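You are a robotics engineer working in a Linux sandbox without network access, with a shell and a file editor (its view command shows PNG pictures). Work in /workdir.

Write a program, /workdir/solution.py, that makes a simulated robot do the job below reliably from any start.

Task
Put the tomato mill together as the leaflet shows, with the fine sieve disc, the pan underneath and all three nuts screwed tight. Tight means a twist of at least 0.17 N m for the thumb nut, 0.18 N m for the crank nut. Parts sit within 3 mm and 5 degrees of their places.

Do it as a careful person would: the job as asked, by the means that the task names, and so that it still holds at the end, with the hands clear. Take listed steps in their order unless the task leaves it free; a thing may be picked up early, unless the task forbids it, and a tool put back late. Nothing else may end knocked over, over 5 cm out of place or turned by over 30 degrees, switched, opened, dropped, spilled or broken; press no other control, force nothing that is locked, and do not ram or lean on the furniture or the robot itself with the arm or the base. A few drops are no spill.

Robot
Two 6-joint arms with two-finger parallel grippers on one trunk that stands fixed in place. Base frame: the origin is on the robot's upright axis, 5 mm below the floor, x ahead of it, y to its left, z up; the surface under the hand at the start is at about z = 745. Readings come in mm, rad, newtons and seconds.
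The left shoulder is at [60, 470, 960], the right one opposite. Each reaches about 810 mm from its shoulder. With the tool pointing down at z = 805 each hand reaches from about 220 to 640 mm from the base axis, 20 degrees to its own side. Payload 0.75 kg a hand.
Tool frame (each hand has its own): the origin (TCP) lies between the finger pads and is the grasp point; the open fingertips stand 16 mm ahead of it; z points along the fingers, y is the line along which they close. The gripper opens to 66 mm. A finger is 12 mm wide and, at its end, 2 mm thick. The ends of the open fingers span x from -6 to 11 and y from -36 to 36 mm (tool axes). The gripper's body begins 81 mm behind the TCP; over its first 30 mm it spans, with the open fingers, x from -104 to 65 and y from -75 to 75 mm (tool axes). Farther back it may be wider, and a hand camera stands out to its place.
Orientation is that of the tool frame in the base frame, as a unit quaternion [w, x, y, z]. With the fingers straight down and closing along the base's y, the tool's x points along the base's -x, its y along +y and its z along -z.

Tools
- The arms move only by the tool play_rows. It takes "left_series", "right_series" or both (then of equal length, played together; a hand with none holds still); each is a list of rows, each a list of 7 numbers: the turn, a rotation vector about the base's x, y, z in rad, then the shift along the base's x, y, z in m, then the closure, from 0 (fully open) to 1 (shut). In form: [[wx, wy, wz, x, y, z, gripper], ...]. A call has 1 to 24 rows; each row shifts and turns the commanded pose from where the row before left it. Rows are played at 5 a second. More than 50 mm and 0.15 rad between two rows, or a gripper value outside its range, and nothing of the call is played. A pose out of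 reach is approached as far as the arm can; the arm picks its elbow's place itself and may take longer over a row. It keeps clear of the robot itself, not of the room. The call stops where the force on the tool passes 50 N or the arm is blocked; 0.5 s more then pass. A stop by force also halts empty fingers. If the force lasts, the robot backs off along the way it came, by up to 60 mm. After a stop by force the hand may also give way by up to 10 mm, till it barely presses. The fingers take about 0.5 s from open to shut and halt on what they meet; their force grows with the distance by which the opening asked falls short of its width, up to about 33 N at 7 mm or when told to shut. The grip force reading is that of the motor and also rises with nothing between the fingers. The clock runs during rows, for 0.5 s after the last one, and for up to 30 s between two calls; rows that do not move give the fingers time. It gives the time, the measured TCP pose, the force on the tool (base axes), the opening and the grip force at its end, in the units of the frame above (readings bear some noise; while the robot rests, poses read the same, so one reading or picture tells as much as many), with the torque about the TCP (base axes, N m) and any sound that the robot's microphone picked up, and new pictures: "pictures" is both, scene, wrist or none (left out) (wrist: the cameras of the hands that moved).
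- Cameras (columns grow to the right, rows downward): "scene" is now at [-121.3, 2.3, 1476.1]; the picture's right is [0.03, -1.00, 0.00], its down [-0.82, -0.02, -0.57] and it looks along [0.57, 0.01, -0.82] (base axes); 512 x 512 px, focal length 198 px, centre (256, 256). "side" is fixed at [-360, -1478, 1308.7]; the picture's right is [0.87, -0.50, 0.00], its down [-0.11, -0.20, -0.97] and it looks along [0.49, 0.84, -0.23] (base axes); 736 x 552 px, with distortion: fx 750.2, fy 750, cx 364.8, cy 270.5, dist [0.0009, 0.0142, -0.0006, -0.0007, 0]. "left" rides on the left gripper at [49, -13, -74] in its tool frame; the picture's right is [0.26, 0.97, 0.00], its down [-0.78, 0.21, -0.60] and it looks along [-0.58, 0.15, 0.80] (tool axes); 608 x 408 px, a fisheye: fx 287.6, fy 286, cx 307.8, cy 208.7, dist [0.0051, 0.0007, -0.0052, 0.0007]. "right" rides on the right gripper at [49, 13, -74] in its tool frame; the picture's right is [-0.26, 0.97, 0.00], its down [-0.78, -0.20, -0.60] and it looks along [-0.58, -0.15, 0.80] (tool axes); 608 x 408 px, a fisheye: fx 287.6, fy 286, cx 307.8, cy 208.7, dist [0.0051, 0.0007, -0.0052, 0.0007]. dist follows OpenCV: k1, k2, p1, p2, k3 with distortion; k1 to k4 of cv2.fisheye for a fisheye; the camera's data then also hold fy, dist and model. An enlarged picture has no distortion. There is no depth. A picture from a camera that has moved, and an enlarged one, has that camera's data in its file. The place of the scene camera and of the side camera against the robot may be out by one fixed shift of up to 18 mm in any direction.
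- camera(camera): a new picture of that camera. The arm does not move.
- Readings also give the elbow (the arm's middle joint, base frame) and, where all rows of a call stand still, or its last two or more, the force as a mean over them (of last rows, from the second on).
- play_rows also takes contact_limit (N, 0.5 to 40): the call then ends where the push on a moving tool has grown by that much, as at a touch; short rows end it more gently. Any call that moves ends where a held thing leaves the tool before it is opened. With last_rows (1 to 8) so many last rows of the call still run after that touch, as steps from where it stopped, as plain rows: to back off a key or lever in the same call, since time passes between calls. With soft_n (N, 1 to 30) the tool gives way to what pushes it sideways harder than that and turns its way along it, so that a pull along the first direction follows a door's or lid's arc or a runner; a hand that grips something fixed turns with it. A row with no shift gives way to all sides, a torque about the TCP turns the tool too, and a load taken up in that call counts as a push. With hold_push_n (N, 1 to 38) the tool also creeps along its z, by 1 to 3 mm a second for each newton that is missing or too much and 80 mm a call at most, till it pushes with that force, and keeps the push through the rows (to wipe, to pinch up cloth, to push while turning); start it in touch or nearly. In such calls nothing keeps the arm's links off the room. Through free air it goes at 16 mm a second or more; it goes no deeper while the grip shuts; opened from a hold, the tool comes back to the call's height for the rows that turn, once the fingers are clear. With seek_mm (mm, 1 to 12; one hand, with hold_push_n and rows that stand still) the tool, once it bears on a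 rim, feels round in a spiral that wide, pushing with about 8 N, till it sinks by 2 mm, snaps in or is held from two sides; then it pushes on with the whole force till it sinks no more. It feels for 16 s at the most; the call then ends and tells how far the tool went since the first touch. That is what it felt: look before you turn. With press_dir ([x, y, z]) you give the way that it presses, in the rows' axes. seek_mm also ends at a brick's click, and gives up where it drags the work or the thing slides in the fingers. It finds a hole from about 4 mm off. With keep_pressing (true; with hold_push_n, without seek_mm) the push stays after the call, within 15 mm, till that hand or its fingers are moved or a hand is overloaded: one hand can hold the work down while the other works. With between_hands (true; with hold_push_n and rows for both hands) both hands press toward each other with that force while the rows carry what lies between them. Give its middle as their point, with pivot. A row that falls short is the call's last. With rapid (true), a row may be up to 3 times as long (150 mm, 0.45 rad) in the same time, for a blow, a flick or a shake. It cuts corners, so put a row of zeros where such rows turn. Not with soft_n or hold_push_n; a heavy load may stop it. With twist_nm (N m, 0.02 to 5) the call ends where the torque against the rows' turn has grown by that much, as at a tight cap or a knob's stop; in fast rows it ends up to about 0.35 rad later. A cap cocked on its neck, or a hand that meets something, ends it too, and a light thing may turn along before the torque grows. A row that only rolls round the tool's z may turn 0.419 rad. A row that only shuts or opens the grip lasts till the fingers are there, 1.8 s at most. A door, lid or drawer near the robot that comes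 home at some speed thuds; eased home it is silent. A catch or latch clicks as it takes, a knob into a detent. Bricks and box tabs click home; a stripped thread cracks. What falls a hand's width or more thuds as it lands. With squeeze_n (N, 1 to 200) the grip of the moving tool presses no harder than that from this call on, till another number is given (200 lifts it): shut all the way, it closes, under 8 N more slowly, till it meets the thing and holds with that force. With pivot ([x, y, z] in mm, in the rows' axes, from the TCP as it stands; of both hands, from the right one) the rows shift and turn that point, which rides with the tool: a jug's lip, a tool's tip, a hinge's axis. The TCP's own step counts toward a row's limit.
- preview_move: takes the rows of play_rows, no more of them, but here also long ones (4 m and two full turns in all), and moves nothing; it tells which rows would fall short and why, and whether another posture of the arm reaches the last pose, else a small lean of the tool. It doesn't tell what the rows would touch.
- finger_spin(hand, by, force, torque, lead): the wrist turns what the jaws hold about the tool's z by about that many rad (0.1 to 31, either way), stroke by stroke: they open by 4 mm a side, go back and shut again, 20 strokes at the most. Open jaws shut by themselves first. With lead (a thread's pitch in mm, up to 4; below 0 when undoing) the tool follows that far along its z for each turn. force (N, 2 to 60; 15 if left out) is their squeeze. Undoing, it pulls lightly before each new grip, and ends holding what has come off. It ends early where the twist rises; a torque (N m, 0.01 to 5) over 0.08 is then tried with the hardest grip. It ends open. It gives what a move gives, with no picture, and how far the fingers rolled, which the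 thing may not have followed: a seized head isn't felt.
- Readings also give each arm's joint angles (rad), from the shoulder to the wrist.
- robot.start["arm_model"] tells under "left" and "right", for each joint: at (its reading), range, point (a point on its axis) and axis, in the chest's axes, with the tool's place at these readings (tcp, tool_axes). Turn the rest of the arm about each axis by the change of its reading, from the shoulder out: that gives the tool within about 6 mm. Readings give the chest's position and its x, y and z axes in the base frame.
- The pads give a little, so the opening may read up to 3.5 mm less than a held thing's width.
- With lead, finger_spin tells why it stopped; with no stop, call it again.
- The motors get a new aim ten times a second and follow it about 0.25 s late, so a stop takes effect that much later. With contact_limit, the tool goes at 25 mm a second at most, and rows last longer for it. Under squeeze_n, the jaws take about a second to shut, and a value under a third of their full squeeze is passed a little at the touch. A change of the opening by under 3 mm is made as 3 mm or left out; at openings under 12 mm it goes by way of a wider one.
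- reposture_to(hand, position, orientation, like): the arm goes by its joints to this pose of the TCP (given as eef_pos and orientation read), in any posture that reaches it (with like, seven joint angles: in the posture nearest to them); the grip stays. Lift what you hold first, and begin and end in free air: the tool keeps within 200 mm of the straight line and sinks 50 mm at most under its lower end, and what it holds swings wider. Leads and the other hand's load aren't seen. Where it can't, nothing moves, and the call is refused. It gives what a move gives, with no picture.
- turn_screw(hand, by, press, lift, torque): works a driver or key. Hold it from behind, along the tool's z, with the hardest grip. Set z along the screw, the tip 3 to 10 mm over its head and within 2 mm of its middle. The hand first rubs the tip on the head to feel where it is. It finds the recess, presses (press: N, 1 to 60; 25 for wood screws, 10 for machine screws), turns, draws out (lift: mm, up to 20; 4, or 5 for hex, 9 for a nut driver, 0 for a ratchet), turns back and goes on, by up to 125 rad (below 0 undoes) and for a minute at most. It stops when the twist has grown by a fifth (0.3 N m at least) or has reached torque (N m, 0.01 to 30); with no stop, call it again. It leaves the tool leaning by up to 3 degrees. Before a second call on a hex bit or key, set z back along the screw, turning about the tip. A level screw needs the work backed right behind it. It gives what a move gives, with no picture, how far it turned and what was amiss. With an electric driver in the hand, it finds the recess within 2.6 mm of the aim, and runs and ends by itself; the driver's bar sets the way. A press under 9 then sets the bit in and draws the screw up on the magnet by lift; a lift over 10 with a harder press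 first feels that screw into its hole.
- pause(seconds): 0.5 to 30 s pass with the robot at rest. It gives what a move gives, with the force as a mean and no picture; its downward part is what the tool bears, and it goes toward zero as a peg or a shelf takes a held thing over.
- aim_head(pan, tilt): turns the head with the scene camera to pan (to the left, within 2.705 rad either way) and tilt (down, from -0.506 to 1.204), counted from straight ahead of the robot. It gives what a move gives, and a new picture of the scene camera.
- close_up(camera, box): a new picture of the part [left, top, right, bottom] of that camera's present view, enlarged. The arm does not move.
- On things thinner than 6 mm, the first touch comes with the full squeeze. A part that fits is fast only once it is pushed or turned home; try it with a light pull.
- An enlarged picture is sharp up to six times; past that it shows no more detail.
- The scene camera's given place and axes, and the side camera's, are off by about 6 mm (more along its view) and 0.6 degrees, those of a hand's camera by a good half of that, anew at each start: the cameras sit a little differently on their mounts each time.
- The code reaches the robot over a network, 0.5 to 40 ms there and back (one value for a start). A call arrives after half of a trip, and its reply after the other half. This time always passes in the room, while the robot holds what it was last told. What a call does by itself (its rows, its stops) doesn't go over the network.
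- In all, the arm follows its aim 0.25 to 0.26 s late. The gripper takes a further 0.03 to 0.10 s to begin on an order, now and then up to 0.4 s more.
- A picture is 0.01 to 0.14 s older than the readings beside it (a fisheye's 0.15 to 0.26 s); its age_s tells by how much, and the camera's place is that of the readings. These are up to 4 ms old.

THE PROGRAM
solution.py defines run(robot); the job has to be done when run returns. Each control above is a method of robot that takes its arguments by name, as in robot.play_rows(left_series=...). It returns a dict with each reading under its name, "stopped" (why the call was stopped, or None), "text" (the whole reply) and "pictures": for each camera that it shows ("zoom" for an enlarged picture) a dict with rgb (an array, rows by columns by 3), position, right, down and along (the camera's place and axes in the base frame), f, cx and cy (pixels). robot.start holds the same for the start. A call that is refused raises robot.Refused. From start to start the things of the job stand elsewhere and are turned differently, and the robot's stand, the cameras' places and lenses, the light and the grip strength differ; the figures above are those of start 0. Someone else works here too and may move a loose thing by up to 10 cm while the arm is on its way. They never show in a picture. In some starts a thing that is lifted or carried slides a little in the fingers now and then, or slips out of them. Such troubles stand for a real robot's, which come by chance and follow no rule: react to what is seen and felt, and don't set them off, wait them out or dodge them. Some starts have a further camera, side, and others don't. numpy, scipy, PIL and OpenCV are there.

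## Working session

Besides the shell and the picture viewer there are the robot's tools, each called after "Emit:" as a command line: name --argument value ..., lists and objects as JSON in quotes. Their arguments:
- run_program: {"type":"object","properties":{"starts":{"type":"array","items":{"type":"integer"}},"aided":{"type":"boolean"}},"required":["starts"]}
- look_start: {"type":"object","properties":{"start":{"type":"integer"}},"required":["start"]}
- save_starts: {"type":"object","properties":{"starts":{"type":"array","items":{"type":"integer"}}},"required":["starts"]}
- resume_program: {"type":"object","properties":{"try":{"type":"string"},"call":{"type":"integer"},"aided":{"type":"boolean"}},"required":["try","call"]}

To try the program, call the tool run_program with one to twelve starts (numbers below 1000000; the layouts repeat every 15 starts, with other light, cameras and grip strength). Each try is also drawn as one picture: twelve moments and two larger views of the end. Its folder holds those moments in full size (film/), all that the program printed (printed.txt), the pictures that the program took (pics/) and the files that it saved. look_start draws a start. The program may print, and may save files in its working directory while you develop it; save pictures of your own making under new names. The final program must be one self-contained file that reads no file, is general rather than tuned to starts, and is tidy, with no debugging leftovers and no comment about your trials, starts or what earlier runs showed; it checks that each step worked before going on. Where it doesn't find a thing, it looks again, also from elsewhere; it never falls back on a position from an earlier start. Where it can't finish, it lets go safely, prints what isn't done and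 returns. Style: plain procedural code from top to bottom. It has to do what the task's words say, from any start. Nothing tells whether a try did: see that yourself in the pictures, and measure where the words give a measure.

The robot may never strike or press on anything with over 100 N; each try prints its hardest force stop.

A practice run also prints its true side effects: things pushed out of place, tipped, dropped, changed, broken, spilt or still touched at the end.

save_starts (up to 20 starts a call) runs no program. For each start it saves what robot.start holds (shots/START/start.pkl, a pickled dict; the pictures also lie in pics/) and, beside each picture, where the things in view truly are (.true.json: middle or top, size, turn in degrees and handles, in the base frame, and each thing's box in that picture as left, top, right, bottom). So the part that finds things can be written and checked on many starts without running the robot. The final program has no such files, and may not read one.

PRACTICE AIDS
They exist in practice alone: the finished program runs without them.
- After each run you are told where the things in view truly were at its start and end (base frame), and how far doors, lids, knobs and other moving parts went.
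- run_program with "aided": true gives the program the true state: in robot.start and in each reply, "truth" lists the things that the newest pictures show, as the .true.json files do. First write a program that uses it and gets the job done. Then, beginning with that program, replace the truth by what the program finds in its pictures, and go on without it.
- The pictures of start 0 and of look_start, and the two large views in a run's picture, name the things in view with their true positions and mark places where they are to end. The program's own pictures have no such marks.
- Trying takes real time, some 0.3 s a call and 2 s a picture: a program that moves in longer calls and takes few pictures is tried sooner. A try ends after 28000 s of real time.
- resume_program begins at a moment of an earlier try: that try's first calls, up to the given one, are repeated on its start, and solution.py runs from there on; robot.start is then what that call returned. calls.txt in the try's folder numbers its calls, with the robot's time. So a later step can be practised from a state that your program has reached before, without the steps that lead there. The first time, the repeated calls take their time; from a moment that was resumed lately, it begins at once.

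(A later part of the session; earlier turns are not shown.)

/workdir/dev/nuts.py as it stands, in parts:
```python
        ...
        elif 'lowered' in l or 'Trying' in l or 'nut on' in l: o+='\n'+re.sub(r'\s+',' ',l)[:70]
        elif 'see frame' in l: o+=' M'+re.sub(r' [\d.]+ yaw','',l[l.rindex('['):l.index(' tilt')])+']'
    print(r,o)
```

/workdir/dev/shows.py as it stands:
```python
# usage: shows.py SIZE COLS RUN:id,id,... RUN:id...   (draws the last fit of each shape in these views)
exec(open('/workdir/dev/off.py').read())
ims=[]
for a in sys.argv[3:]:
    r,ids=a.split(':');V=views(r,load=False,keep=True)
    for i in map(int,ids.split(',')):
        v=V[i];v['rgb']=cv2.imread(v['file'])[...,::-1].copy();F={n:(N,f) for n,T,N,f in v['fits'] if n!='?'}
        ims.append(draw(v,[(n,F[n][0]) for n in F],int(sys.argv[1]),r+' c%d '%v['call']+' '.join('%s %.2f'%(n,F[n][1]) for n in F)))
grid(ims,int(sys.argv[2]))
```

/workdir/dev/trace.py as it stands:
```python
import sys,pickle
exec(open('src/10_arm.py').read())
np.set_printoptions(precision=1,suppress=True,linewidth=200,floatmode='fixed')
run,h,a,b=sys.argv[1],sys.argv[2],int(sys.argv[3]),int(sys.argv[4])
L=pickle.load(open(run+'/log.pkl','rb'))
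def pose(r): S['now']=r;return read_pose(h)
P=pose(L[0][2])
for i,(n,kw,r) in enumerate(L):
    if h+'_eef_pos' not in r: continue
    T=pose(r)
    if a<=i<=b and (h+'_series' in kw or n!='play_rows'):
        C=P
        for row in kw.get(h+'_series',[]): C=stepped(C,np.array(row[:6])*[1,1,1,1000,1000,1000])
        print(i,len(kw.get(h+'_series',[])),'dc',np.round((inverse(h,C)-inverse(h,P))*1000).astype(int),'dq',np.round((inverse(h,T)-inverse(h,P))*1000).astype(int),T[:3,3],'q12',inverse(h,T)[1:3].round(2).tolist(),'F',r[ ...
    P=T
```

```bash
cd /workdir && for s in 0 1 2 3 4 7 11 12 13; do echo == $s; grep -n "" runs/031_start$s/out.txt | awk '/see pan/{exit} /see frame|mill/{print}' | cut -d: -f2- | sed 's/see frame//; s/tilt.*//' | cut -c1-60 | tr '\n' ';' | sed 's/  */ /g'; echo; done
```

```text
== 0
58 mill 0.74 [499.8 20.9 745.1 yaw 0.8 ;64 [32] 0.72 [499.9 21.0 745.3 yaw 0.7 ;83 [39] 0.84 [296.2 27.4 745.2 yaw 11.0 ;88 [40] 0.75 [296.1 26.9 745.3 yaw 11.0 ;93 [41] 0.68 [287.6 -40.3 745.1 yaw 11.2 ;96 [42] 0.68 [282.2 -24.7 745.1 yaw -82.2 ;98 [43] 0.78 [284.8 -38.4 745.1 yaw -91.8 ;110 [50] 0.7 [285.6 -38.7 745.2 yaw -91.8 ;
== 1
58 mill 0.74 [609.6 83.2 746.4 yaw 6.3 ;64 [32] 0.76 [608.9 83.1 746.6 yaw 6.3 ;84 [39] 0.74 [291.8 52.9 746.3 yaw 8.4 ;90 [40] 0.57 [293.0 51.7 746.2 yaw 8.4 ;97 [41] 0.62 [289.7 -41.5 746.4 yaw 9.5 ;100 [42] 0.55 [286.3 -33.3 746.4 yaw -88.5 ;112 [49] 0.72 [285.5 -32.8 746.4 yaw -88.6 ;
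== 2
57 mill 0.73 [584.4 69.2 734.8 yaw -1.8 ;63 [32] 0.78 [584.6 69.6 735.0 yaw -1.8 ;82 [39] 0.81 [289.3 83.3 734.9 yaw -2.9 ;88 [40] 0.74 [289.4 83.2 734.9 yaw -3.0 ;93 [41] 0.76 [288.7 -43.3 734.8 yaw -2.1 ;96 [42] 0.52 [287.9 -37.1 734.8 yaw -90.2 ;108 [49] 0.71 [286.6 -37.4 734.9 yaw -90.1 ;
== 3
58 mill 0.73 [519.1 36.9 735.3 yaw 0.2 ;63 [32] 0.75 [519.2 37.2 735.4 yaw 0.2 ;82 [39] 0.87 [304.3 52.0 735.3 yaw 10.9 ;88 [40] 0.69 [303.9 50.8 735.5 yaw 11.0 ;93 [41] 0.73 [288.1 -35.9 735.3 yaw 9.1 ;96 [42] 0.58 [279.1 -11.3 735.3 yaw -75.6 ;98 [43] 0.61 [283.8 -23.3 735.3 yaw -83.4 ;110 [50] 0.71 [283.9 -22.4 735.4 yaw -83.2 ;115 [51] 0.73 [283.3 -23.0 735.5 yaw -83.3 ;120 [52] 0.69 [283.3 -23.2 735.3 yaw -83.6 ;122 [53] 0.7 [283.8 -26.4 735.3 yaw -85.7 ;134 [60] 0.72 [284.3 -25.6 735.4 yaw -85.7 ;
== 4
57 mill 0.75 [618.6 83.1 739.2 yaw -14.2 ;63 [32] 0.72 [618.2 83.3 739.5 yaw -14.5 ;85 [39] 0.79 [304.5 177.8 739.2 yaw -4.6 ;91 [40] 0.73 [303.6 178.3 739.4 yaw -4.5 ;98 [41] 0.66 [283.3 -39.4 739.2 yaw -2.1 ;101 [42] 0.31 [280.7 -14.2 739.2 yaw -80.4 ;103 [43] 0.68 [286.7 -36.5 739.2 yaw -91.2 ;115 [50] 0.7 [286.1 -36.1 739.3 yaw -90.3 ;
== 7
57 mill 0.77 [491.7 129.3 738.2 yaw 10.1 ;62 [32] 0.8 [491.8 129.2 738.3 yaw 10.1 ;80 [39] 0.83 [309.8 107.2 738.2 yaw 14.2 ;86 [40] 0.62 [309.2 107.2 738.5 yaw 14.4 ;92 [41] 0.66 [291.9 -42.5 738.2 yaw 13.1 ;95 [42] 0.4 [282.5 -16.9 738.2 yaw -81.0 ;97 [43] 0.4 [287.3 -33.9 738.2 yaw -89.3 ;109 [50] 0.7 [280.0 -28.7 738.3 yaw -88.2 ;
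== 11
58 mill 0.74 [588.9 -4.7 742.3 yaw -3.6 ;64 [32] 0.83 [588.6 -4.7 742.4 yaw -3.6 ;86 [39] 0.86 [292.9 16.0 742.4 yaw -3.9 ;91 [40] 0.72 [292.3 15.6 742.7 yaw -3.9 ;96 [41] 0.65 [284.6 -37.4 742.3 yaw -2.0 ;99 [42] 0.69 [281.9 -21.9 742.3 yaw -80.7 ;101 [43] 0.72 [284.1 -37.7 742.3 yaw -92.7 ;113 [50] 0.68 [284.8 -37.7 742.4 yaw -92.9 ;
== 12
58 mill 0.71 [637.9 66.4 746.8 yaw -1.9 ;64 [32] 0.82 [637.6 66.3 747.0 yaw -2.1 ;84 [39] 0.83 [296.4 96.3 746.8 yaw 9.6 ;90 [40] 0.75 [296.6 94.8 746.7 yaw 9.8 ;96 [41] 0.71 [286.4 -36.7 746.8 yaw 10.2 ;99 [42] 0.69 [283.0 -15.8 746.8 yaw -77.9 ;101 [43] 0.73 [288.1 -33.0 746.8 yaw -88.2 ;113 [50] 0.71 [288.3 -32.7 746.9 yaw -88.4 ;
== 13
57 mill 0.73 [615.9 109.7 748.4 yaw 1.0 ;63 [32] 0.75 [616.0 110.0 748.2 yaw 1.1 ;83 [39] 0.85 [296.7 116.2 748.4 yaw 14.5 ;89 [40] 0.72 [297.0 115.8 748.3 yaw 14.6 ;95 [41] 0.68 [288.4 -39.9 748.4 yaw 14.1 ;98 [42] 0.5 [282.9 -11.6 748.4 yaw -75.6 ;100 [43] 0.55 [292.8 -28.2 748.4 yaw -84.8 ;112 [50] 0.73 [293.1 -28.0 748.4 yaw -84.4 ;
```

```bash
cd /workdir && python3 dev/shows.py 400 4 31_6:48,57,58,65,66,67,68,124 ; python3 dev/trace.py runs/031_start6 right 113 176 | cut -c1-220
```

```text
114 2 dc [0 0 0 0 0 0] dq [-1  1  5  2 -4 -1] [341.6 -13.4 928.4] q12 [0.69, 0.97] F [-3.3, -5.7, 0.8] 0.03 50.1 
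115 5 dc [   1   31  112   -6 -143   -8] dq [   0   22  121   -5 -144   -4] [341.0 -15.6 881.1] q12 [0.71, 1.09] F [1.3, 2.6, 4.3] -0.07 50.1 
116 1 dc [  1   0 -11   0   7   1] dq [ 0  5 -3  1  6 -3] [340.6 -16.3 879.3] q12 [0.71, 1.09] F [-8.6, -13.4, -1.0] 0.01 50.1 
117 1 dc [ 1  0 -9  0  9  4] dq [ 1  1 -9 -2 10  1] [340.7 -16.0 881.4] q12 [0.72, 1.08] F [-7.1, -13.0, -2.2] 0.0 50.1 
118 1 dc [ 0  0 -5  2  3  2] dq [  1   3 -13   2   8  -1] [340.8 -14.1 883.7] q12 [0.72, 1.06] F [-7.7, -14.3, -1.8] -0.03 50.1 
119 2 dc [0 0 0 0 0 0] dq [ 1  2 -4 -4  6  2] [340.7 -14.4 883.7] q12 [0.72, 1.06] F [-10.7, -17.0, 0.0] -0.01 24.6 
120 24 dc [ -96 -382  640   -2 -279  -90] dq [ -91 -368  630    5 -279  -84] [ 316.9 -126.2  884.9] q12 [0.35, 1.69] F [-1.0, -1.4, -0.6] 0.05 0.0 stopped in row 22 (right hand): the held thing left the tool
121 1 dc [0 0 0 0 0 0] dq [0 0 0 0 0 0] [ 316.9 -126.2  884.9] q12 [0.35, 1.69] F [-2.1, -1.7, -1.0] 0.01 0.0 
122 2 dc [0 0 0 0 0 0] dq [0 0 0 0 0 0] [ 316.8 -126.1  884.9] q12 [0.35, 1.69] F [-1.2, -1.4, -1.5] 0.05 12.0 
123 5 dc [  1 -69 -66   1 119  -1] dq [  1 -49 -65   1 121   0] [ 315.9 -126.4  923.4] q12 [0.3, 1.62] F [1.3, 0.7, -6.6] 0.01 12.0 
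124 4 dc [   3  -60 -129    1  195    0] dq [   2  -52 -137    1  188    3] [ 315.5 -125.3  985.1] q12 [0.25, 1.49] F [0.6, 0.5, -6.0] 0.02 12.0 
125 23 dc [-1004  -648   518    36   137   833] dq [-963 -655  475    7  170  866] [ 300.0 -477.0 1062.6] q12 [-0.4, 1.96] F [6.9, -0.4, 3.6] 0.02 12.0 
133 2 dc [0 0 0 0 0 0] dq [0 1 0 0 1 2] [ 299.9 -477.0 1062.5] q12 [-0.4, 1.96] F [-2.1, -0.6, -0.6] 0.01 66.0 
134 17 dc [1019  743 -621  -20 -128 -659] dq [1015  736 -594  -15 -131 -650] [311.4 -93.9 984.5] q12 [0.33, 1.37] F [-6.2, -9.3, -2.2] -0.06 66.0 
135 4 dc [  -4   40  131    5 -159   -5] dq [  -1   28  126    1 -157   -8] [310.4 -95.4 934.8] q12 [0.36, 1.49] F [-0.2, 1.6, 4.3] -0.03 66.0 
136 1 dc [0 0 0 0 0 0] dq [0 0 0 0 0 0] [310.4 -95.4 934.8] q12 [0.36, 1.49] F [1.1, 2.0, 4.5] 0.02 66.0 
138 2 dc [0 0 0 0 0 0] dq [ 0  0  7  4 -8 -4] [309.4 -95.3 932.5] q12 [0.36, 1.5] F [0.4, 0.0, 2.1] -0.02 50.1 
139 5 dc [  -2   60   86    0 -146    0] dq [  -2   66   67    1 -135   -2] [311.4 -92.9 883.9] q12 [0.43, 1.57] F [1.8, 0.8, 3.8] -0.03 50.1 
140 1 dc [-1  0 -1 -2 16  2] dq [-4  1 10 -1  0 -3] [311.1 -96.5 881.0] q12 [0.43, 1.58] F [0.7, 2.0, 0.9] -0.05 50.1 
141 1 dc [  2   0 -14   0   9   3] dq [ 0 -1 -6  0 19  5] [310.0 -98.0 883.2] q12 [0.43, 1.57] F [-6.2, -9.3, -0.6] 0.0 50.1 
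142 1 dc [  1   0  -2   0 -10   0] dq [ 0  0 -3 -1 -4  1] [310.8 -96.7 883.8] q12 [0.43, 1.57] F [-5.5, -8.1, 0.5] -0.01 50.1 
143 1 dc [ 1  0 -1  1 -4 -1] dq [ 0  0 -1 -1 -4  0] [311.4 -96.0 883.8] q12 [0.43, 1.57] F [-6.0, -8.0, -0.5] -0.02 50.1 
144 2 dc [0 0 0 0 0 0] dq [ 1  1 -1  2 -1 -3] [311.3 -95.1 883.9] q12 [0.43, 1.57] F [-6.5, -9.5, 1.6] 0.02 24.6 
145 13 dc [ -39 -125  185   -4  -74  -37] dq [ -26 -107  173   11  -97   15] [ 302.2 -125.2  884.1] q12 [0.32, 1.74] F [10.9, 20.9, -5.6] -0.56 24.6 
147 24 dc [ 283   67  -75   -2    4 1666] dq [ 309   47  -55   -9   39 1487] [189.4 -61.2 878.8] q12 [0.37, 1.69] F [-7.0, -8.3, 0.6] 1.22 25.8 
148 9 dc [  30   72 -117    7   42  357] dq [  39   78 -129   -1   30  326] [181.7 -27.1 878.8] q12 [0.45, 1.56] F [-3.8, -4.0, 0.0] 1.54 26.1 
150 18 dc [-46   1  -3  -1   0 234] dq [ 3  2 -3 -2 -6 44] [181.5 -25.0 878.8] q12 [0.45, 1.55] F [1.0, 4.4, -0.5] 0.05 26.1 stopped in row 13 (right hand): the arm was blocked; the com
151 1 dc [0 0 0 0 0 0] dq [0 0 0 0 0 0] [181.5 -24.9 878.8] q12 [0.45, 1.55] F [0.8, 5.0, -0.7] 0.04 25.8 
152 2 dc [0 0 0 0 0 0] dq [-2 -1  1  2  0  1] [181.8 -25.3 878.8] q12 [0.45, 1.55] F [-1.2, 0.2, -0.3] 0.07 37.8 
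153 5 dc [  1 -69 -61   1 114   0] dq [  0 -47 -64   1 122   2] [181.3 -26.8 918.0] q12 [0.4, 1.49] F [-0.7, 0.4, -6.2] 0.0 37.8 
154 4 dc [   1  -57 -142    1  206    1] dq [   2  -49 -149   -1  203    0] [180.7 -27.2 983.7] q12 [0.35, 1.34] F [0.5, 0.1, -5.5] 0.0 37.8 
155 19 dc [-1319  -754   674   -34    80 -1190] dq [-1351  -746   612    11   129 -1222] [ 302.7 -480.3 1063.0] q12 [-0.39, 1.95] F [7.8, 0.8, 2.8] -0.01 37.8 
163 2 dc [0 0 0 0 0 0] dq [ 0 -1  1 -2  0 -2] [ 302.5 -480.7 1062.9] q12 [-0.39, 1.95] F [7.1, -0.4, 4.2] -0.01 66.0 
164 19 dc [1343  776 -670    0 -112 1026] dq [1347  776 -662   -7 -102 1036] [183.9 -20.7 985.0] q12 [0.38, 1.29] F [-3.5, -12.6, -3.1] 0.02 66.0 
165 4 dc [   1   35  137   -2 -161   -6] dq [   3   31  130   -1 -164   -2] [182.5 -20.7 932.1] q12 [0.41, 1.42] F [0.6, 2.0, 4.1] -0.01 66.0 
166 1 dc [0 0 0 0 0 0] dq [0 0 0 0 0 0] [182.5 -20.7 932.0] q12 [0.41, 1.42] F [1.5, 3.2, 4.0] -0.01 66.0 
168 2 dc [0 0 0 0 0 0] dq [ 0  0  0 -1  1 -2] [182.4 -21.0 931.7] q12 [0.42, 1.42] F [0.9, 3.1, 3.7] 0.01 49.8 
169 5 dc [  -3   54   88   -1 -141   10] dq [  -2   56   87   -3 -143   10] [183.4 -21.6 881.4] q12 [0.47, 1.51] F [1.2, 2.0, 3.5] -0.08 49.8 
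170 2 dc [0 0 0 0 0 0] dq [ 0  0  0 -1  1  0] [183.6 -22.0 881.1] q12 [0.47, 1.51] F [-0.7, -2.0, 5.8] 0.08 24.6 
171 13 dc [-44 -47  33   9 -12 303] dq [  1 -14  23   5 -20 163] [181.7 -23.7 881.5] q12 [0.46, 1.53] F [3.1, 22.5, -6.8] 1.39 26.7 
173 17 dc [-44  -7  11   1  -5 198] dq [ -8 -13  12   3 -11 165] [184.4 -25.1 884.4] q12 [0.44, 1.54] F [-3.9, 17.6, -5.1] 1.69 28.5 
175 2 dc [  78   23  -27    5   -5 -179] dq [  1  -1   5   2 -17 -17] [184.0 -23.2 883.3] q12 [0.44, 1.55] F [4.9, 17.7, 0.7] 0.15 28.2 
176 2 dc [0 0 0 0 0 0] dq [ 3  1 -1 -5  1  1] [183.6 -22.9 883.1] q12 [0.44, 1.55] F [-0.3, -1.6, -1.5] -0.02 40.2 
```

View /tmp/m.png

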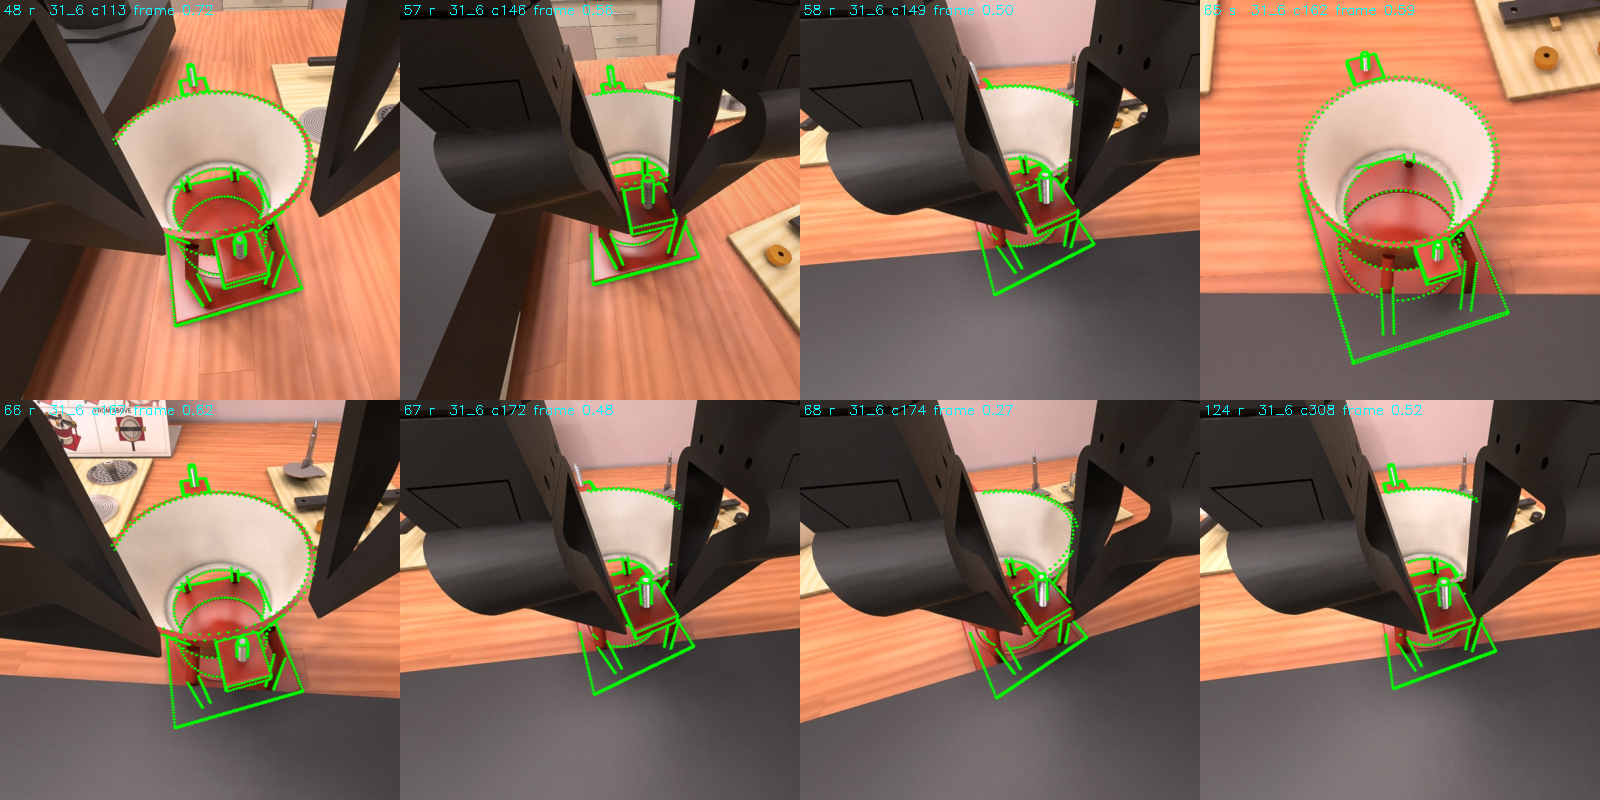

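```bash
cd /workdir && for s in 0 1 2 3 4 7 11 12 13; do echo == $s; grep -B3 -m4 "Trying again" runs/031_start$s/out.txt | grep -v TRUE | cut -c1-150 | head -16; done
```

```text
== 0
177   see frame [57] 0.64 [285.0 -38.4 745.0 yaw -91.9 tilt -0.0 0.1]
178   see pan [58] 0.84 [-1.2 -2.8 9.7 yaw -0.2 tilt 0.2 -0.5]
178   FITTED pan [-1.2 -2.8 9.7 yaw -0.2 tilt 0.2 -0.5] [ 2.7 -1.3 -0.1]
178 Trying again, as the pan does not sit in its place.
--
700   see frame [177, 178] 0.82 [287.5 -43.8 745.1 yaw -91.6 tilt -0.1 0.0]
702   see tip [179, 180] 0.71 [-0.0 87.2 164.5 yaw 0.0 tilt 0.0 -0.0]
705   held thumb nut [181, 182] 0.35 0.36 [0.0 -0.5 -0.1 yaw 0.0 tilt 0.3 -0.7] 22.1
705 Trying again, as the thumb nut does not sit in the fingers as it should.
--
750   lowered 2.8 [-0.1  0.1] 6
757   pressed [-60.1 2.1 153.2 yaw 179.6 tilt 56.6 -0.0] [-10.6, 17.8, 23.3]
763   see thumb nut [199, 200] 0.4 [3.9 76.7 162.5 yaw 91.5 tilt -0.0 0.0]
763 Trying again, as the thumb nut is not where it was expected.
--
795   nut on 0.34 [1.6 86.3 151.1 yaw 0.0 tilt -0.0 0.0]
== 1
112   see frame [49] 0.72 [285.5 -32.8 746.4 yaw -88.6 tilt -0.0 0.0]
117   see pan [50] 0.77 [603.6 435.3 757.6 yaw 3.8 tilt -0.1 -0.0]
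119   see pan [51] 0.15 [604.3 435.1 757.6 yaw 4.0 tilt -0.1 -0.0]
119 Trying again, as the pan is not where it was expected.
== 2
172   FITTED pan [-0.2 0.3 9.9 yaw 0.2 tilt -0.3 -0.2] [-0.3 -0.2 -0.3]
178   see disc [58] 0.92 [468.2 273.4 745.7 yaw 0.0 tilt -0.0 0.0]
180   see disc [59] 0.08 [468.5 273.3 745.7 yaw 0.0 tilt -0.0 0.0]
180 Trying again, as the disc is not where it was expected.
== 3
208   see frame [67] 0.64 [284.4 -25.7 735.0 yaw -85.7 tilt 0.0 0.1]
209   see pan [68] 0.85 [1.8 -2.0 9.9 yaw -0.1 tilt -0.2 -0.2]
209   FITTED pan [1.8 -2.0 9.9 yaw -0.1 tilt -0.2 -0.2] [ 1.9  2.  -0.2]
209 Trying again, as the pan does not sit in its place.
--
252   see frame [79] 0.71 [284.1 -26.4 735.3 yaw -85.6 tilt 0.0 0.0]
253   see pan [80] 0.83 [-0.7 2.5 10.1 yaw -0.2 tilt -0.3 -0.1]
253   FITTED pan [-0.7 2.5 10.1 yaw -0.2 tilt -0.3 -0.1] [-2.5 -0.9 -0.4]
253 Trying again, as the pan does not sit in its place.
--
287   see frame [91] 0.64 [284.3 -26.2 735.3 yaw -85.7 tilt 0.0 0.0]
288   see pan [92] 0.85 [1.4 1.2 10.1 yaw -0.1 tilt -0.2 -0.2]
288   FITTED pan [1.4 1.2 10.1 yaw -0.1 tilt -0.2 -0.2] [-1.3  1.3 -0.4]
288 Trying again, as the pan does not sit in its place.
--
973   see crank [246, 247] 0.52 [573.8 -272.3 742.7 yaw 0.7 tilt 0.0 -0.0]
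== 4
185   see frame [57] 0.65 [285.1 -36.0 739.3 yaw -90.3 tilt -0.0 0.0]
186   see pan [58] 0.83 [2.8 2.9 9.7 yaw -0.4 tilt -0.3 -0.3]
186   FITTED pan [2.8 2.9 9.7 yaw -0.4 tilt -0.3 -0.3] [-2.9  2.8 -0.2]
186 Trying again, as the pan does not sit in its place.
--
966   see frame [222, 223] 0.81 [288.7 -45.5 740.1 yaw -91.2 tilt -0.1 0.0]
968   see crank [224, 225] 0.63 [0.5 -0.7 158.6 yaw 121.3 tilt -3.3 -3.3]
968   FITTED crank [0.5 -0.7 158.6 yaw 121.3 tilt -3.3 -3.3] [ 2.1  1.9 -0.3]
968 Trying again, as the crank does not sit in its place.
982   search frame [(0.32, [303, -45], 0), (0.18, [468, -321], 0), (0.18, [284, 68], 0)]
983   see frame [232] 0.4 [293.2 -45.9 739.2 yaw -91.5 tilt 0.0 -0.0]
983 Trying again, as the frame is not where it was expected.
--
1068   see frame [255, 256] 0.65 [293.2 -46.1 739.2 yaw -91.5 tilt 0.0 -0.0]
1070   see crank [257, 258] 0.44 [-2.3 -3.0 158.5 yaw 122.0 tilt 1.5 0.7]
1070   FITTED crank [-2.3 -3.0 158.5 yaw 122.0 tilt 1.5 0.7] [ 4.  -0.5 -0. ]
== 7
438   see thumb nut [107] 0.76 [472.1 -50.1 749.1 yaw -0.3 tilt 0.0 -0.0]
438   see thumb nut [106, 107] 0.84 [471.9 -50.2 749.1 yaw -0.3 tilt 0.0 0.0]
441   at grip thumb nut 10 [ 0.78  0.98  0.99  0.02  1.04 -0.1 ] [ 0.6  0.5 -1.2]
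443 Trying again, as the fingers did not get round the thumb nut.
== 11
113   see frame [50] 0.68 [284.8 -37.7 742.4 yaw -92.9 tilt 0.0 0.0]
119   see pan [51] 0.8 [632.8 340.4 753.5 yaw -2.3 tilt -0.0 -0.0]
121   see pan [52] 0.09 [634.1 341.2 752.5 yaw -1.9 tilt -0.1 -0.0]
121 Trying again, as the pan is not where it was expected.
--
240   at grip disc 0 [-0.57  0.83  1.25  0.04  1.05 -0.07] [-0.5  0.2 -0.9]
248   held disc [79] 0.87 0.86 [-0.2 -0.2 -0.3 yaw 0.0 tilt -0.4 0.0] 15.5
249   see frame [80] 0.35 [284.1 -37.6 742.6 yaw -92.9 tilt 0.0 0.0]
249 Trying again, as the frame is not where it was expected.
== 12
202   at grip disc 0 [-0.39  0.76  1.36 -0.    1.03 -0.06] [ 0.4  0.5 -1. ]
210   held disc [61] 0.88 0.88 [0.1 0.0 0.2 yaw 0.0 tilt -0.4 -0.1] 16.6
211   see frame [62] 0.16 [290.4 -34.3 746.3 yaw -88.6 tilt -0.0 0.0]
211 Trying again, as the frame is not where it was expected.
== 13
909   FITTED thumb nut [0.3 89.8 157.5 yaw 0.0 tilt -0.1 -0.1] [-0.3  0.3 -0.4]
915   see frame [219] 0.76 [296.3 -43.5 748.4 yaw -86.3 tilt -0.0 -0.1]
922   see crank [220] 0.4 [617.8 -195.2 759.5 yaw 4.0 tilt 0.0 0.0]
922 Trying again, as the crank is not where it was expected.
```

```bash
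cd /workdir && python3 dev/shows.py 400 4 31_11:80 31_12:62 31_13:220 31_4:232 31_3:68,80 31_0:58,57; for s in 0 1 2 3 4 7 11 12 13; do grep -A1 "held disc" runs/031_start$s/out.txt | grep "see frame" | cut -c1-100; done
```

```text
235   see frame [74] 0.52 [285.5 -38.2 745.0 yaw -91.8 tilt -0.0 0.1]
233   see frame [78] 0.93 [286.9 -33.5 745.1 yaw -88.7 tilt -0.1 0.1]
225   see frame [78] 0.9 [286.4 -37.5 734.8 yaw -90.1 tilt -0.0 0.0]
344   see frame [108] 0.87 [284.1 -26.2 735.1 yaw -85.7 tilt 0.0 0.1]
241   see frame [74] 0.89 [285.5 -36.4 739.4 yaw -90.4 tilt -0.0 0.0]
197   see frame [62] 0.89 [278.8 -29.2 738.9 yaw -88.2 tilt 0.1 -0.0]
249   see frame [80] 0.35 [284.1 -37.6 742.6 yaw -92.9 tilt 0.0 0.0]
266   see frame [89] 0.82 [285.3 -38.9 742.4 yaw -92.9 tilt 0.0 0.0]
211   see frame [62] 0.16 [290.4 -34.3 746.3 yaw -88.6 tilt -0.0 0.0]
228   see frame [71] 0.9 [288.1 -33.4 746.9 yaw -88.4 tilt -0.0 0.0]
198   see frame [62] 0.83 [293.6 -28.6 748.2 yaw -84.4 tilt 0.0 0.0]
```

View /tmp/m.png

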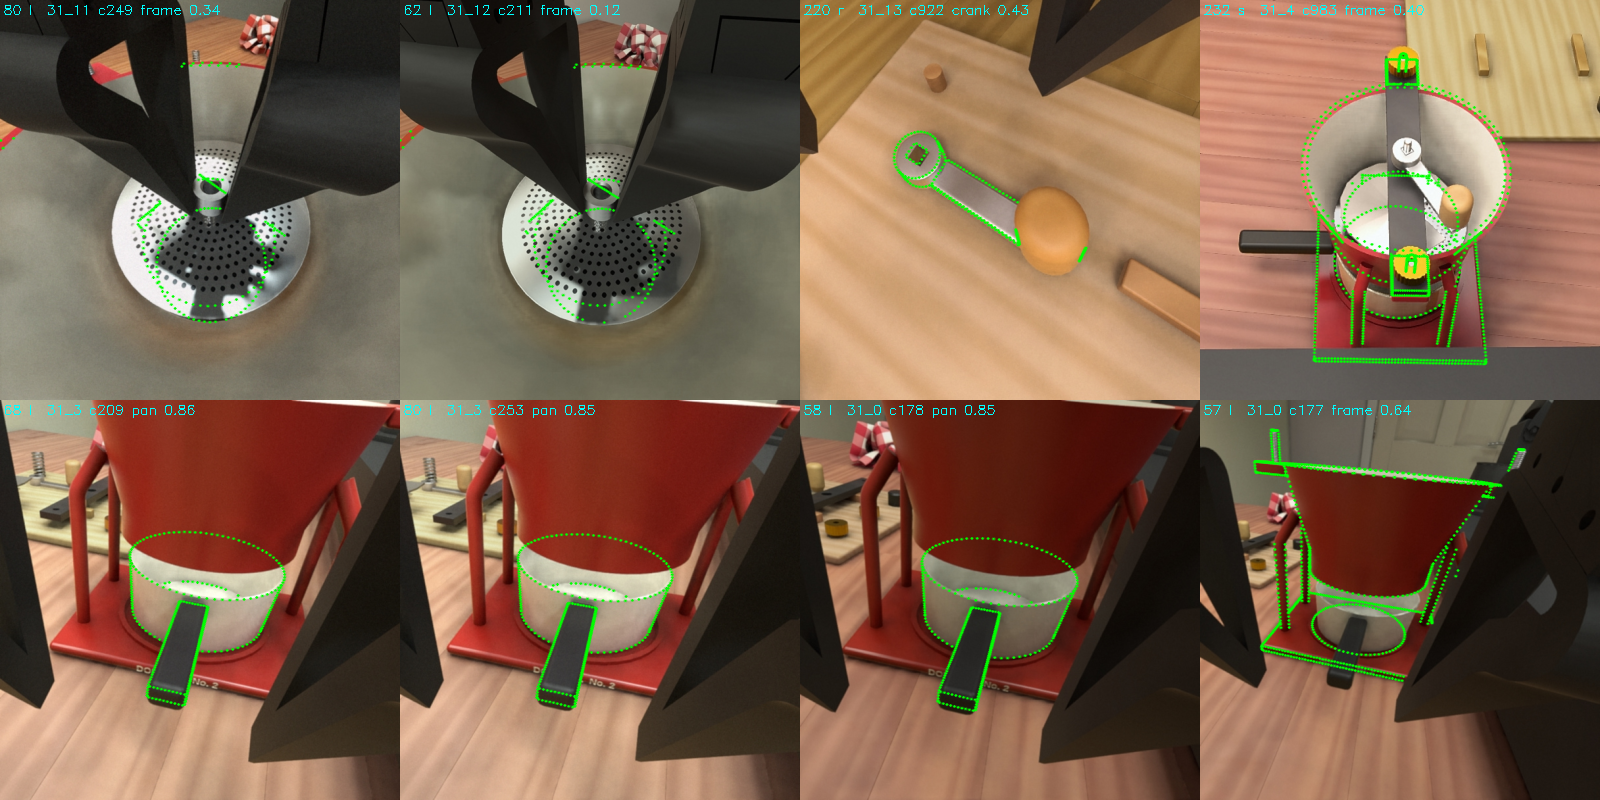

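```bash
cd /workdir && cat dev/dims.py; grep -h "see crank\|held crank" runs/031_start{1,2,7,11}/out.txt | grep -v nut | cut -c1-100; python3 dev/shows.py 750 2 31_4:224,213
```

```text
# parametric fit of shape dimensions: exec after dev/off.py
def all_outline(view, shape, T):
    eye=view['place'][:3,3];P=[];D=[]
    for kind,at,more in shape:
        if kind=='edge': P.append(at);D.append(more)
        elif kind=='side':
            radius,slope=more
            toward=apply(inv(sized(T)),eye)-at[0]
            c=np.clip((radius[0]+slope*toward[2])/max(norm(toward[:2]),1e-6),-1.5,1.5)
            for way in(-1,1):
                if abs(c)>=1: P.append(at*np.nan);D.append(at*0+UP);continue
                o=rz(bearing(toward)+way*np.degrees(np.arccos(c)))[:3,0]
                P.append(at+radius[:,None]*o);D.append(np.tile(unit(UP+slope*o),(len(at),1)))
    return np.vstack(P),np.vstack(D)
def visible(view,shape,T,P):
    eye=view['place'][:3,3];bad=np.isnan(P).any(1);W=apply(sized(T),np.nan_to_num(P))
    b=hidden(W,eye,shape,sized(T),-0.15)|bad
    for place,opening in view['hands']:
        b|=hidden(W,eye,PALM,place,0)
        for way in(-1,1): b|=hidden(W,eye,FINGER,place@np.diag([1,way,1,1])@shift(0,opening/2,0),0.7)
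    return ~b
def dimfit(VS,make,p,T,reach=1.0,sp=1.0,camsig=(0.002,0.3),spread=(0.3,0.3,5,20,20,20),iters=10,fixed=()):
    names=list(p);p0=np.array([p[k] for k in names],float);x=p0.copy();n=len(x)
    sp=np.array([1e-4 if k in fixed else (sp*8 if k.startswith('a') else sp) for k in names])
    base=[v['place'].copy() for v in VS];cam=np.zeros((len(VS),6));T0=T.copy()
    VS=[dict(v) for v in VS]
    spread=np.r_[np.radians(spread[:3]),spread[3:]]
    for it,width in enumerate(np.r_[np.geomspace(reach,0.2,iters),0.2,0.2]):
        shape=make(**dict(zip(names,x)))
        shapes=[make(**dict(zip(names,x+1e-4*e))) for e in np.eye(n)]
        N=n+6+6*len(VS)
        pri=np.r_[sp,spread,np.tile([camsig[0]]*3+[camsig[1]]*3,len(VS))]
        rows=[np.diag(1/pri)];ms=[-np.r_[x-p0,between(np.eye(4),inv(T0)@T),cam.ravel()]/pri];hits=[]
        for i,v in enumerate(VS):
            v['place']=base[i]@stepped(np.eye(4),cam[i])
            P,D=all_outline(v,shape,T);vis=visible(v,shape,T,P)
            px,nr,ins=in_picture(v,T,np.nan_to_num(P),D);use=vis&ins
            px,nr=px[use],nr[use];zoom=pixels_per_mm(v,apply(sized(T),P[use].mean(0)));win=max(width*zoom,1.5)
            miss,plain=nearest_edges(v,px,nr,win)
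            J=np.zeros((use.sum(),N))
            d=lambda vv,TT,PP:((project(vv,apply(sized(TT),PP[use]))-px)*nr).sum(1)
            for k in range(n):
                Q=all_outline(v,shapes[k],T)[0]
                if len(Q)==len(P): J[:,k]=np.nan_to_num(d(v,T,Q))/1e-4
            for k,e in enumerate(np.eye(6)):
                J[:,n+k]=d(v,T@stepped(np.eye(4),1e-4*e),P)/1e-4
                J[:,n+6+6*i+k]=d(dict(v,place=v['place']@stepped(np.eye(4),1e-4*e)),T,P)/1e-4
            w=np.sqrt(plain/(1+(miss/(0.7*win))**2))/max(0.4*zoom,1.5)
            rows.append(J*w[:,None]);ms.append(miss*w);hits.append((np.sqrt(plain)*(abs(miss)<max(.35*zoom,1.2))).mean())
        A=np.vstack(rows);s=np.linalg.lstsq(A,np.concatenate(ms),rcond=None)[0]
        x+=s[:n];T=T@stepped(np.eye(4),s[n:n+6]);cam+=s[n+6:].reshape(-1,6)
    for i,v in enumerate(VS): v['place']=base[i]@stepped(np.eye(4),cam[i])
    sd=np.sqrt(np.diag(np.linalg.inv(A.T@A)))
    print(' '.join('%s=%.2f(%.1f)'%(k,a,b) for k,a,b in zip(names,x,sd)),ps(T),np.array(hits))
    print('  cam effect',[np.round(apply(b@inv(v['place']),T[:3,3])-T[:3,3],1) for b,v in zip(base,VS)])
    return dict(zip(names,x)),T,VS,make(**dict(zip(names,x)))
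def rough(VS,shape,T,reach=10,turns=(0,)):
    R=[scan(v,shape,T,reach,1.0,turns) for v in VS]
    R=[scan(v,shape,r[1],1.5,0.3) for v,r in zip(VS,R)]
    print('  scans',[(round(float(s),2),np.round(t[:2,3]-T[:2,3],1),round(yaw_of(t),1)) for s,t in R])
    A=np.zeros((3,3));b=np.zeros(3)
    for v,(s,t) in zip(VS,R):
        e=v['place'][:3,3];m=outline(v,shape,t)[0].mean(0)[2]*UP;d=unit(t[:3,3]+m-e);M=np.eye(3)-np.outer(d,d);A+=M;b+=M@(e-m)
    N=R[int(np.argmax([r[0] for r in R]))][1].copy();N[:3,3]=np.linalg.solve(A+1e-3*np.eye(3),b+1e-3*T[:3,3]);print('  rough',ps(N),'truth',ps(T))
    return N
def tr(start,name,near=None):
    L=[t for t in truths(start) if NAMES.get(t['name'])==name]
    if near is not None: L.sort(key=lambda t:norm(np.array(t['centre'][:2])-near[:2]))
    return true_T(L[0],S['scale'])
890   see crank [224] 0.59 [614.1 -235.5 757.5 yaw -5.3 tilt -0.0 0.0]
892   see crank [225] 0.56 [615.5 -236.1 755.8 yaw -5.3 tilt -0.0 0.1]
892   see crank [224, 225] 0.51 [615.2 -235.9 756.6 yaw -4.8 tilt -0.0 0.1]
907   held crank [226, 227] 0.71 0.75 [-0.1 -3.0 0.8 yaw -1.4 tilt -0.1 -1.4] 18.6
914   held crank [232, 233] 0.68 0.71 [-0.2 -0.2 0.3 yaw -0.6 tilt -0.4 -0.7] 18.6
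943   see crank [236, 237] 0.69 [0.9 0.7 160.3 yaw 118.6 tilt 0.2 -1.8]
950   see crank [240, 241] 0.53 [0.9 0.3 160.1 yaw 119.3 tilt 0.5 0.0]
965   see crank [244, 245] 0.54 [1.2 -0.2 160.0 yaw -13.3 tilt 0.0 0.3]
907   see crank [224] 0.46 [645.8 -226.8 745.7 yaw 8.9 tilt 0.0 0.0]
909   see crank [225] 0.74 [647.0 -226.6 743.8 yaw 9.6 tilt 0.0 0.0]
909   see crank [224, 225] 0.63 [646.7 -226.8 744.0 yaw 9.6 tilt 0.0 0.0]
923   held crank [226, 227] 0.67 0.71 [0.5 -0.8 0.7 yaw -3.7 tilt -1.5 -1.9] 18.2
930   held crank [232, 233] 0.64 0.66 [-1.1 -0.6 0.4 yaw -3.6 tilt 1.1 0.9] 18.2
957   see crank [236, 237] 0.69 [0.5 -1.0 157.6 yaw 133.1 tilt 1.9 -1.3]
964   see crank [240, 241] 0.62 [0.7 -1.2 157.6 yaw 133.4 tilt 0.5 -0.4]
979   see crank [244, 245] 0.54 [1.3 -0.7 157.6 yaw -8.0 tilt -0.2 0.2]
931   see crank [230] 0.63 [664.5 -121.3 749.0 yaw 8.6 tilt 0.0 0.0]
933   see crank [231] 0.63 [667.0 -121.8 746.9 yaw 9.1 tilt 0.1 0.0]
933   see crank [230, 231] 0.71 [667.1 -121.8 746.5 yaw 9.0 tilt 0.0 0.0]
952   held crank [232, 233] 0.67 0.67 [0.5 0.2 0.0 yaw 0.2 tilt -0.2 1.1] 19.4
959   held crank [238, 239] 0.69 0.69 [-0.4 -0.0 -0.1 yaw -0.4 tilt -0.1 -0.1] 19.4
990   see crank [242, 243] 0.46 [0.9 -0.6 157.9 yaw 115.4 tilt -0.2 -0.8]
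997   see crank [246, 247] 0.54 [0.7 -0.6 158.0 yaw 116.1 tilt 0.3 -0.4]
1017   see crank [250, 251] 0.54 [-0.3 0.7 157.6 yaw -13.6 tilt -0.1 0.0]
874   see crank [227] 0.59 [570.5 -311.1 753.3 yaw -6.1 tilt -0.0 -0.0]
876   see crank [228] 0.53 [571.1 -311.9 752.2 yaw -6.6 tilt 0.0 -0.0]
876   see crank [227, 228] 0.49 [570.7 -311.6 751.9 yaw -6.5 tilt -0.0 -0.0]
893   held crank [229, 230] 0.56 0.58 [1.6 0.1 -0.0 yaw 2.0 tilt 0.2 -0.3] 18.7
900   held crank [235, 236] 0.77 0.77 [0.6 0.4 -0.3 yaw 2.6 tilt 0.1 -0.4] 18.7
919   see crank [239, 240] 0.68 [0.2 0.0 159.1 yaw 124.1 tilt 0.6 -0.8]
926   see crank [243, 244] 0.52 [0.3 -0.2 159.0 yaw 124.6 tilt 0.6 -0.1]
941   see crank [247, 248] 0.62 [-0.0 0.1 159.2 yaw -11.0 tilt 0.2 0.1]
```

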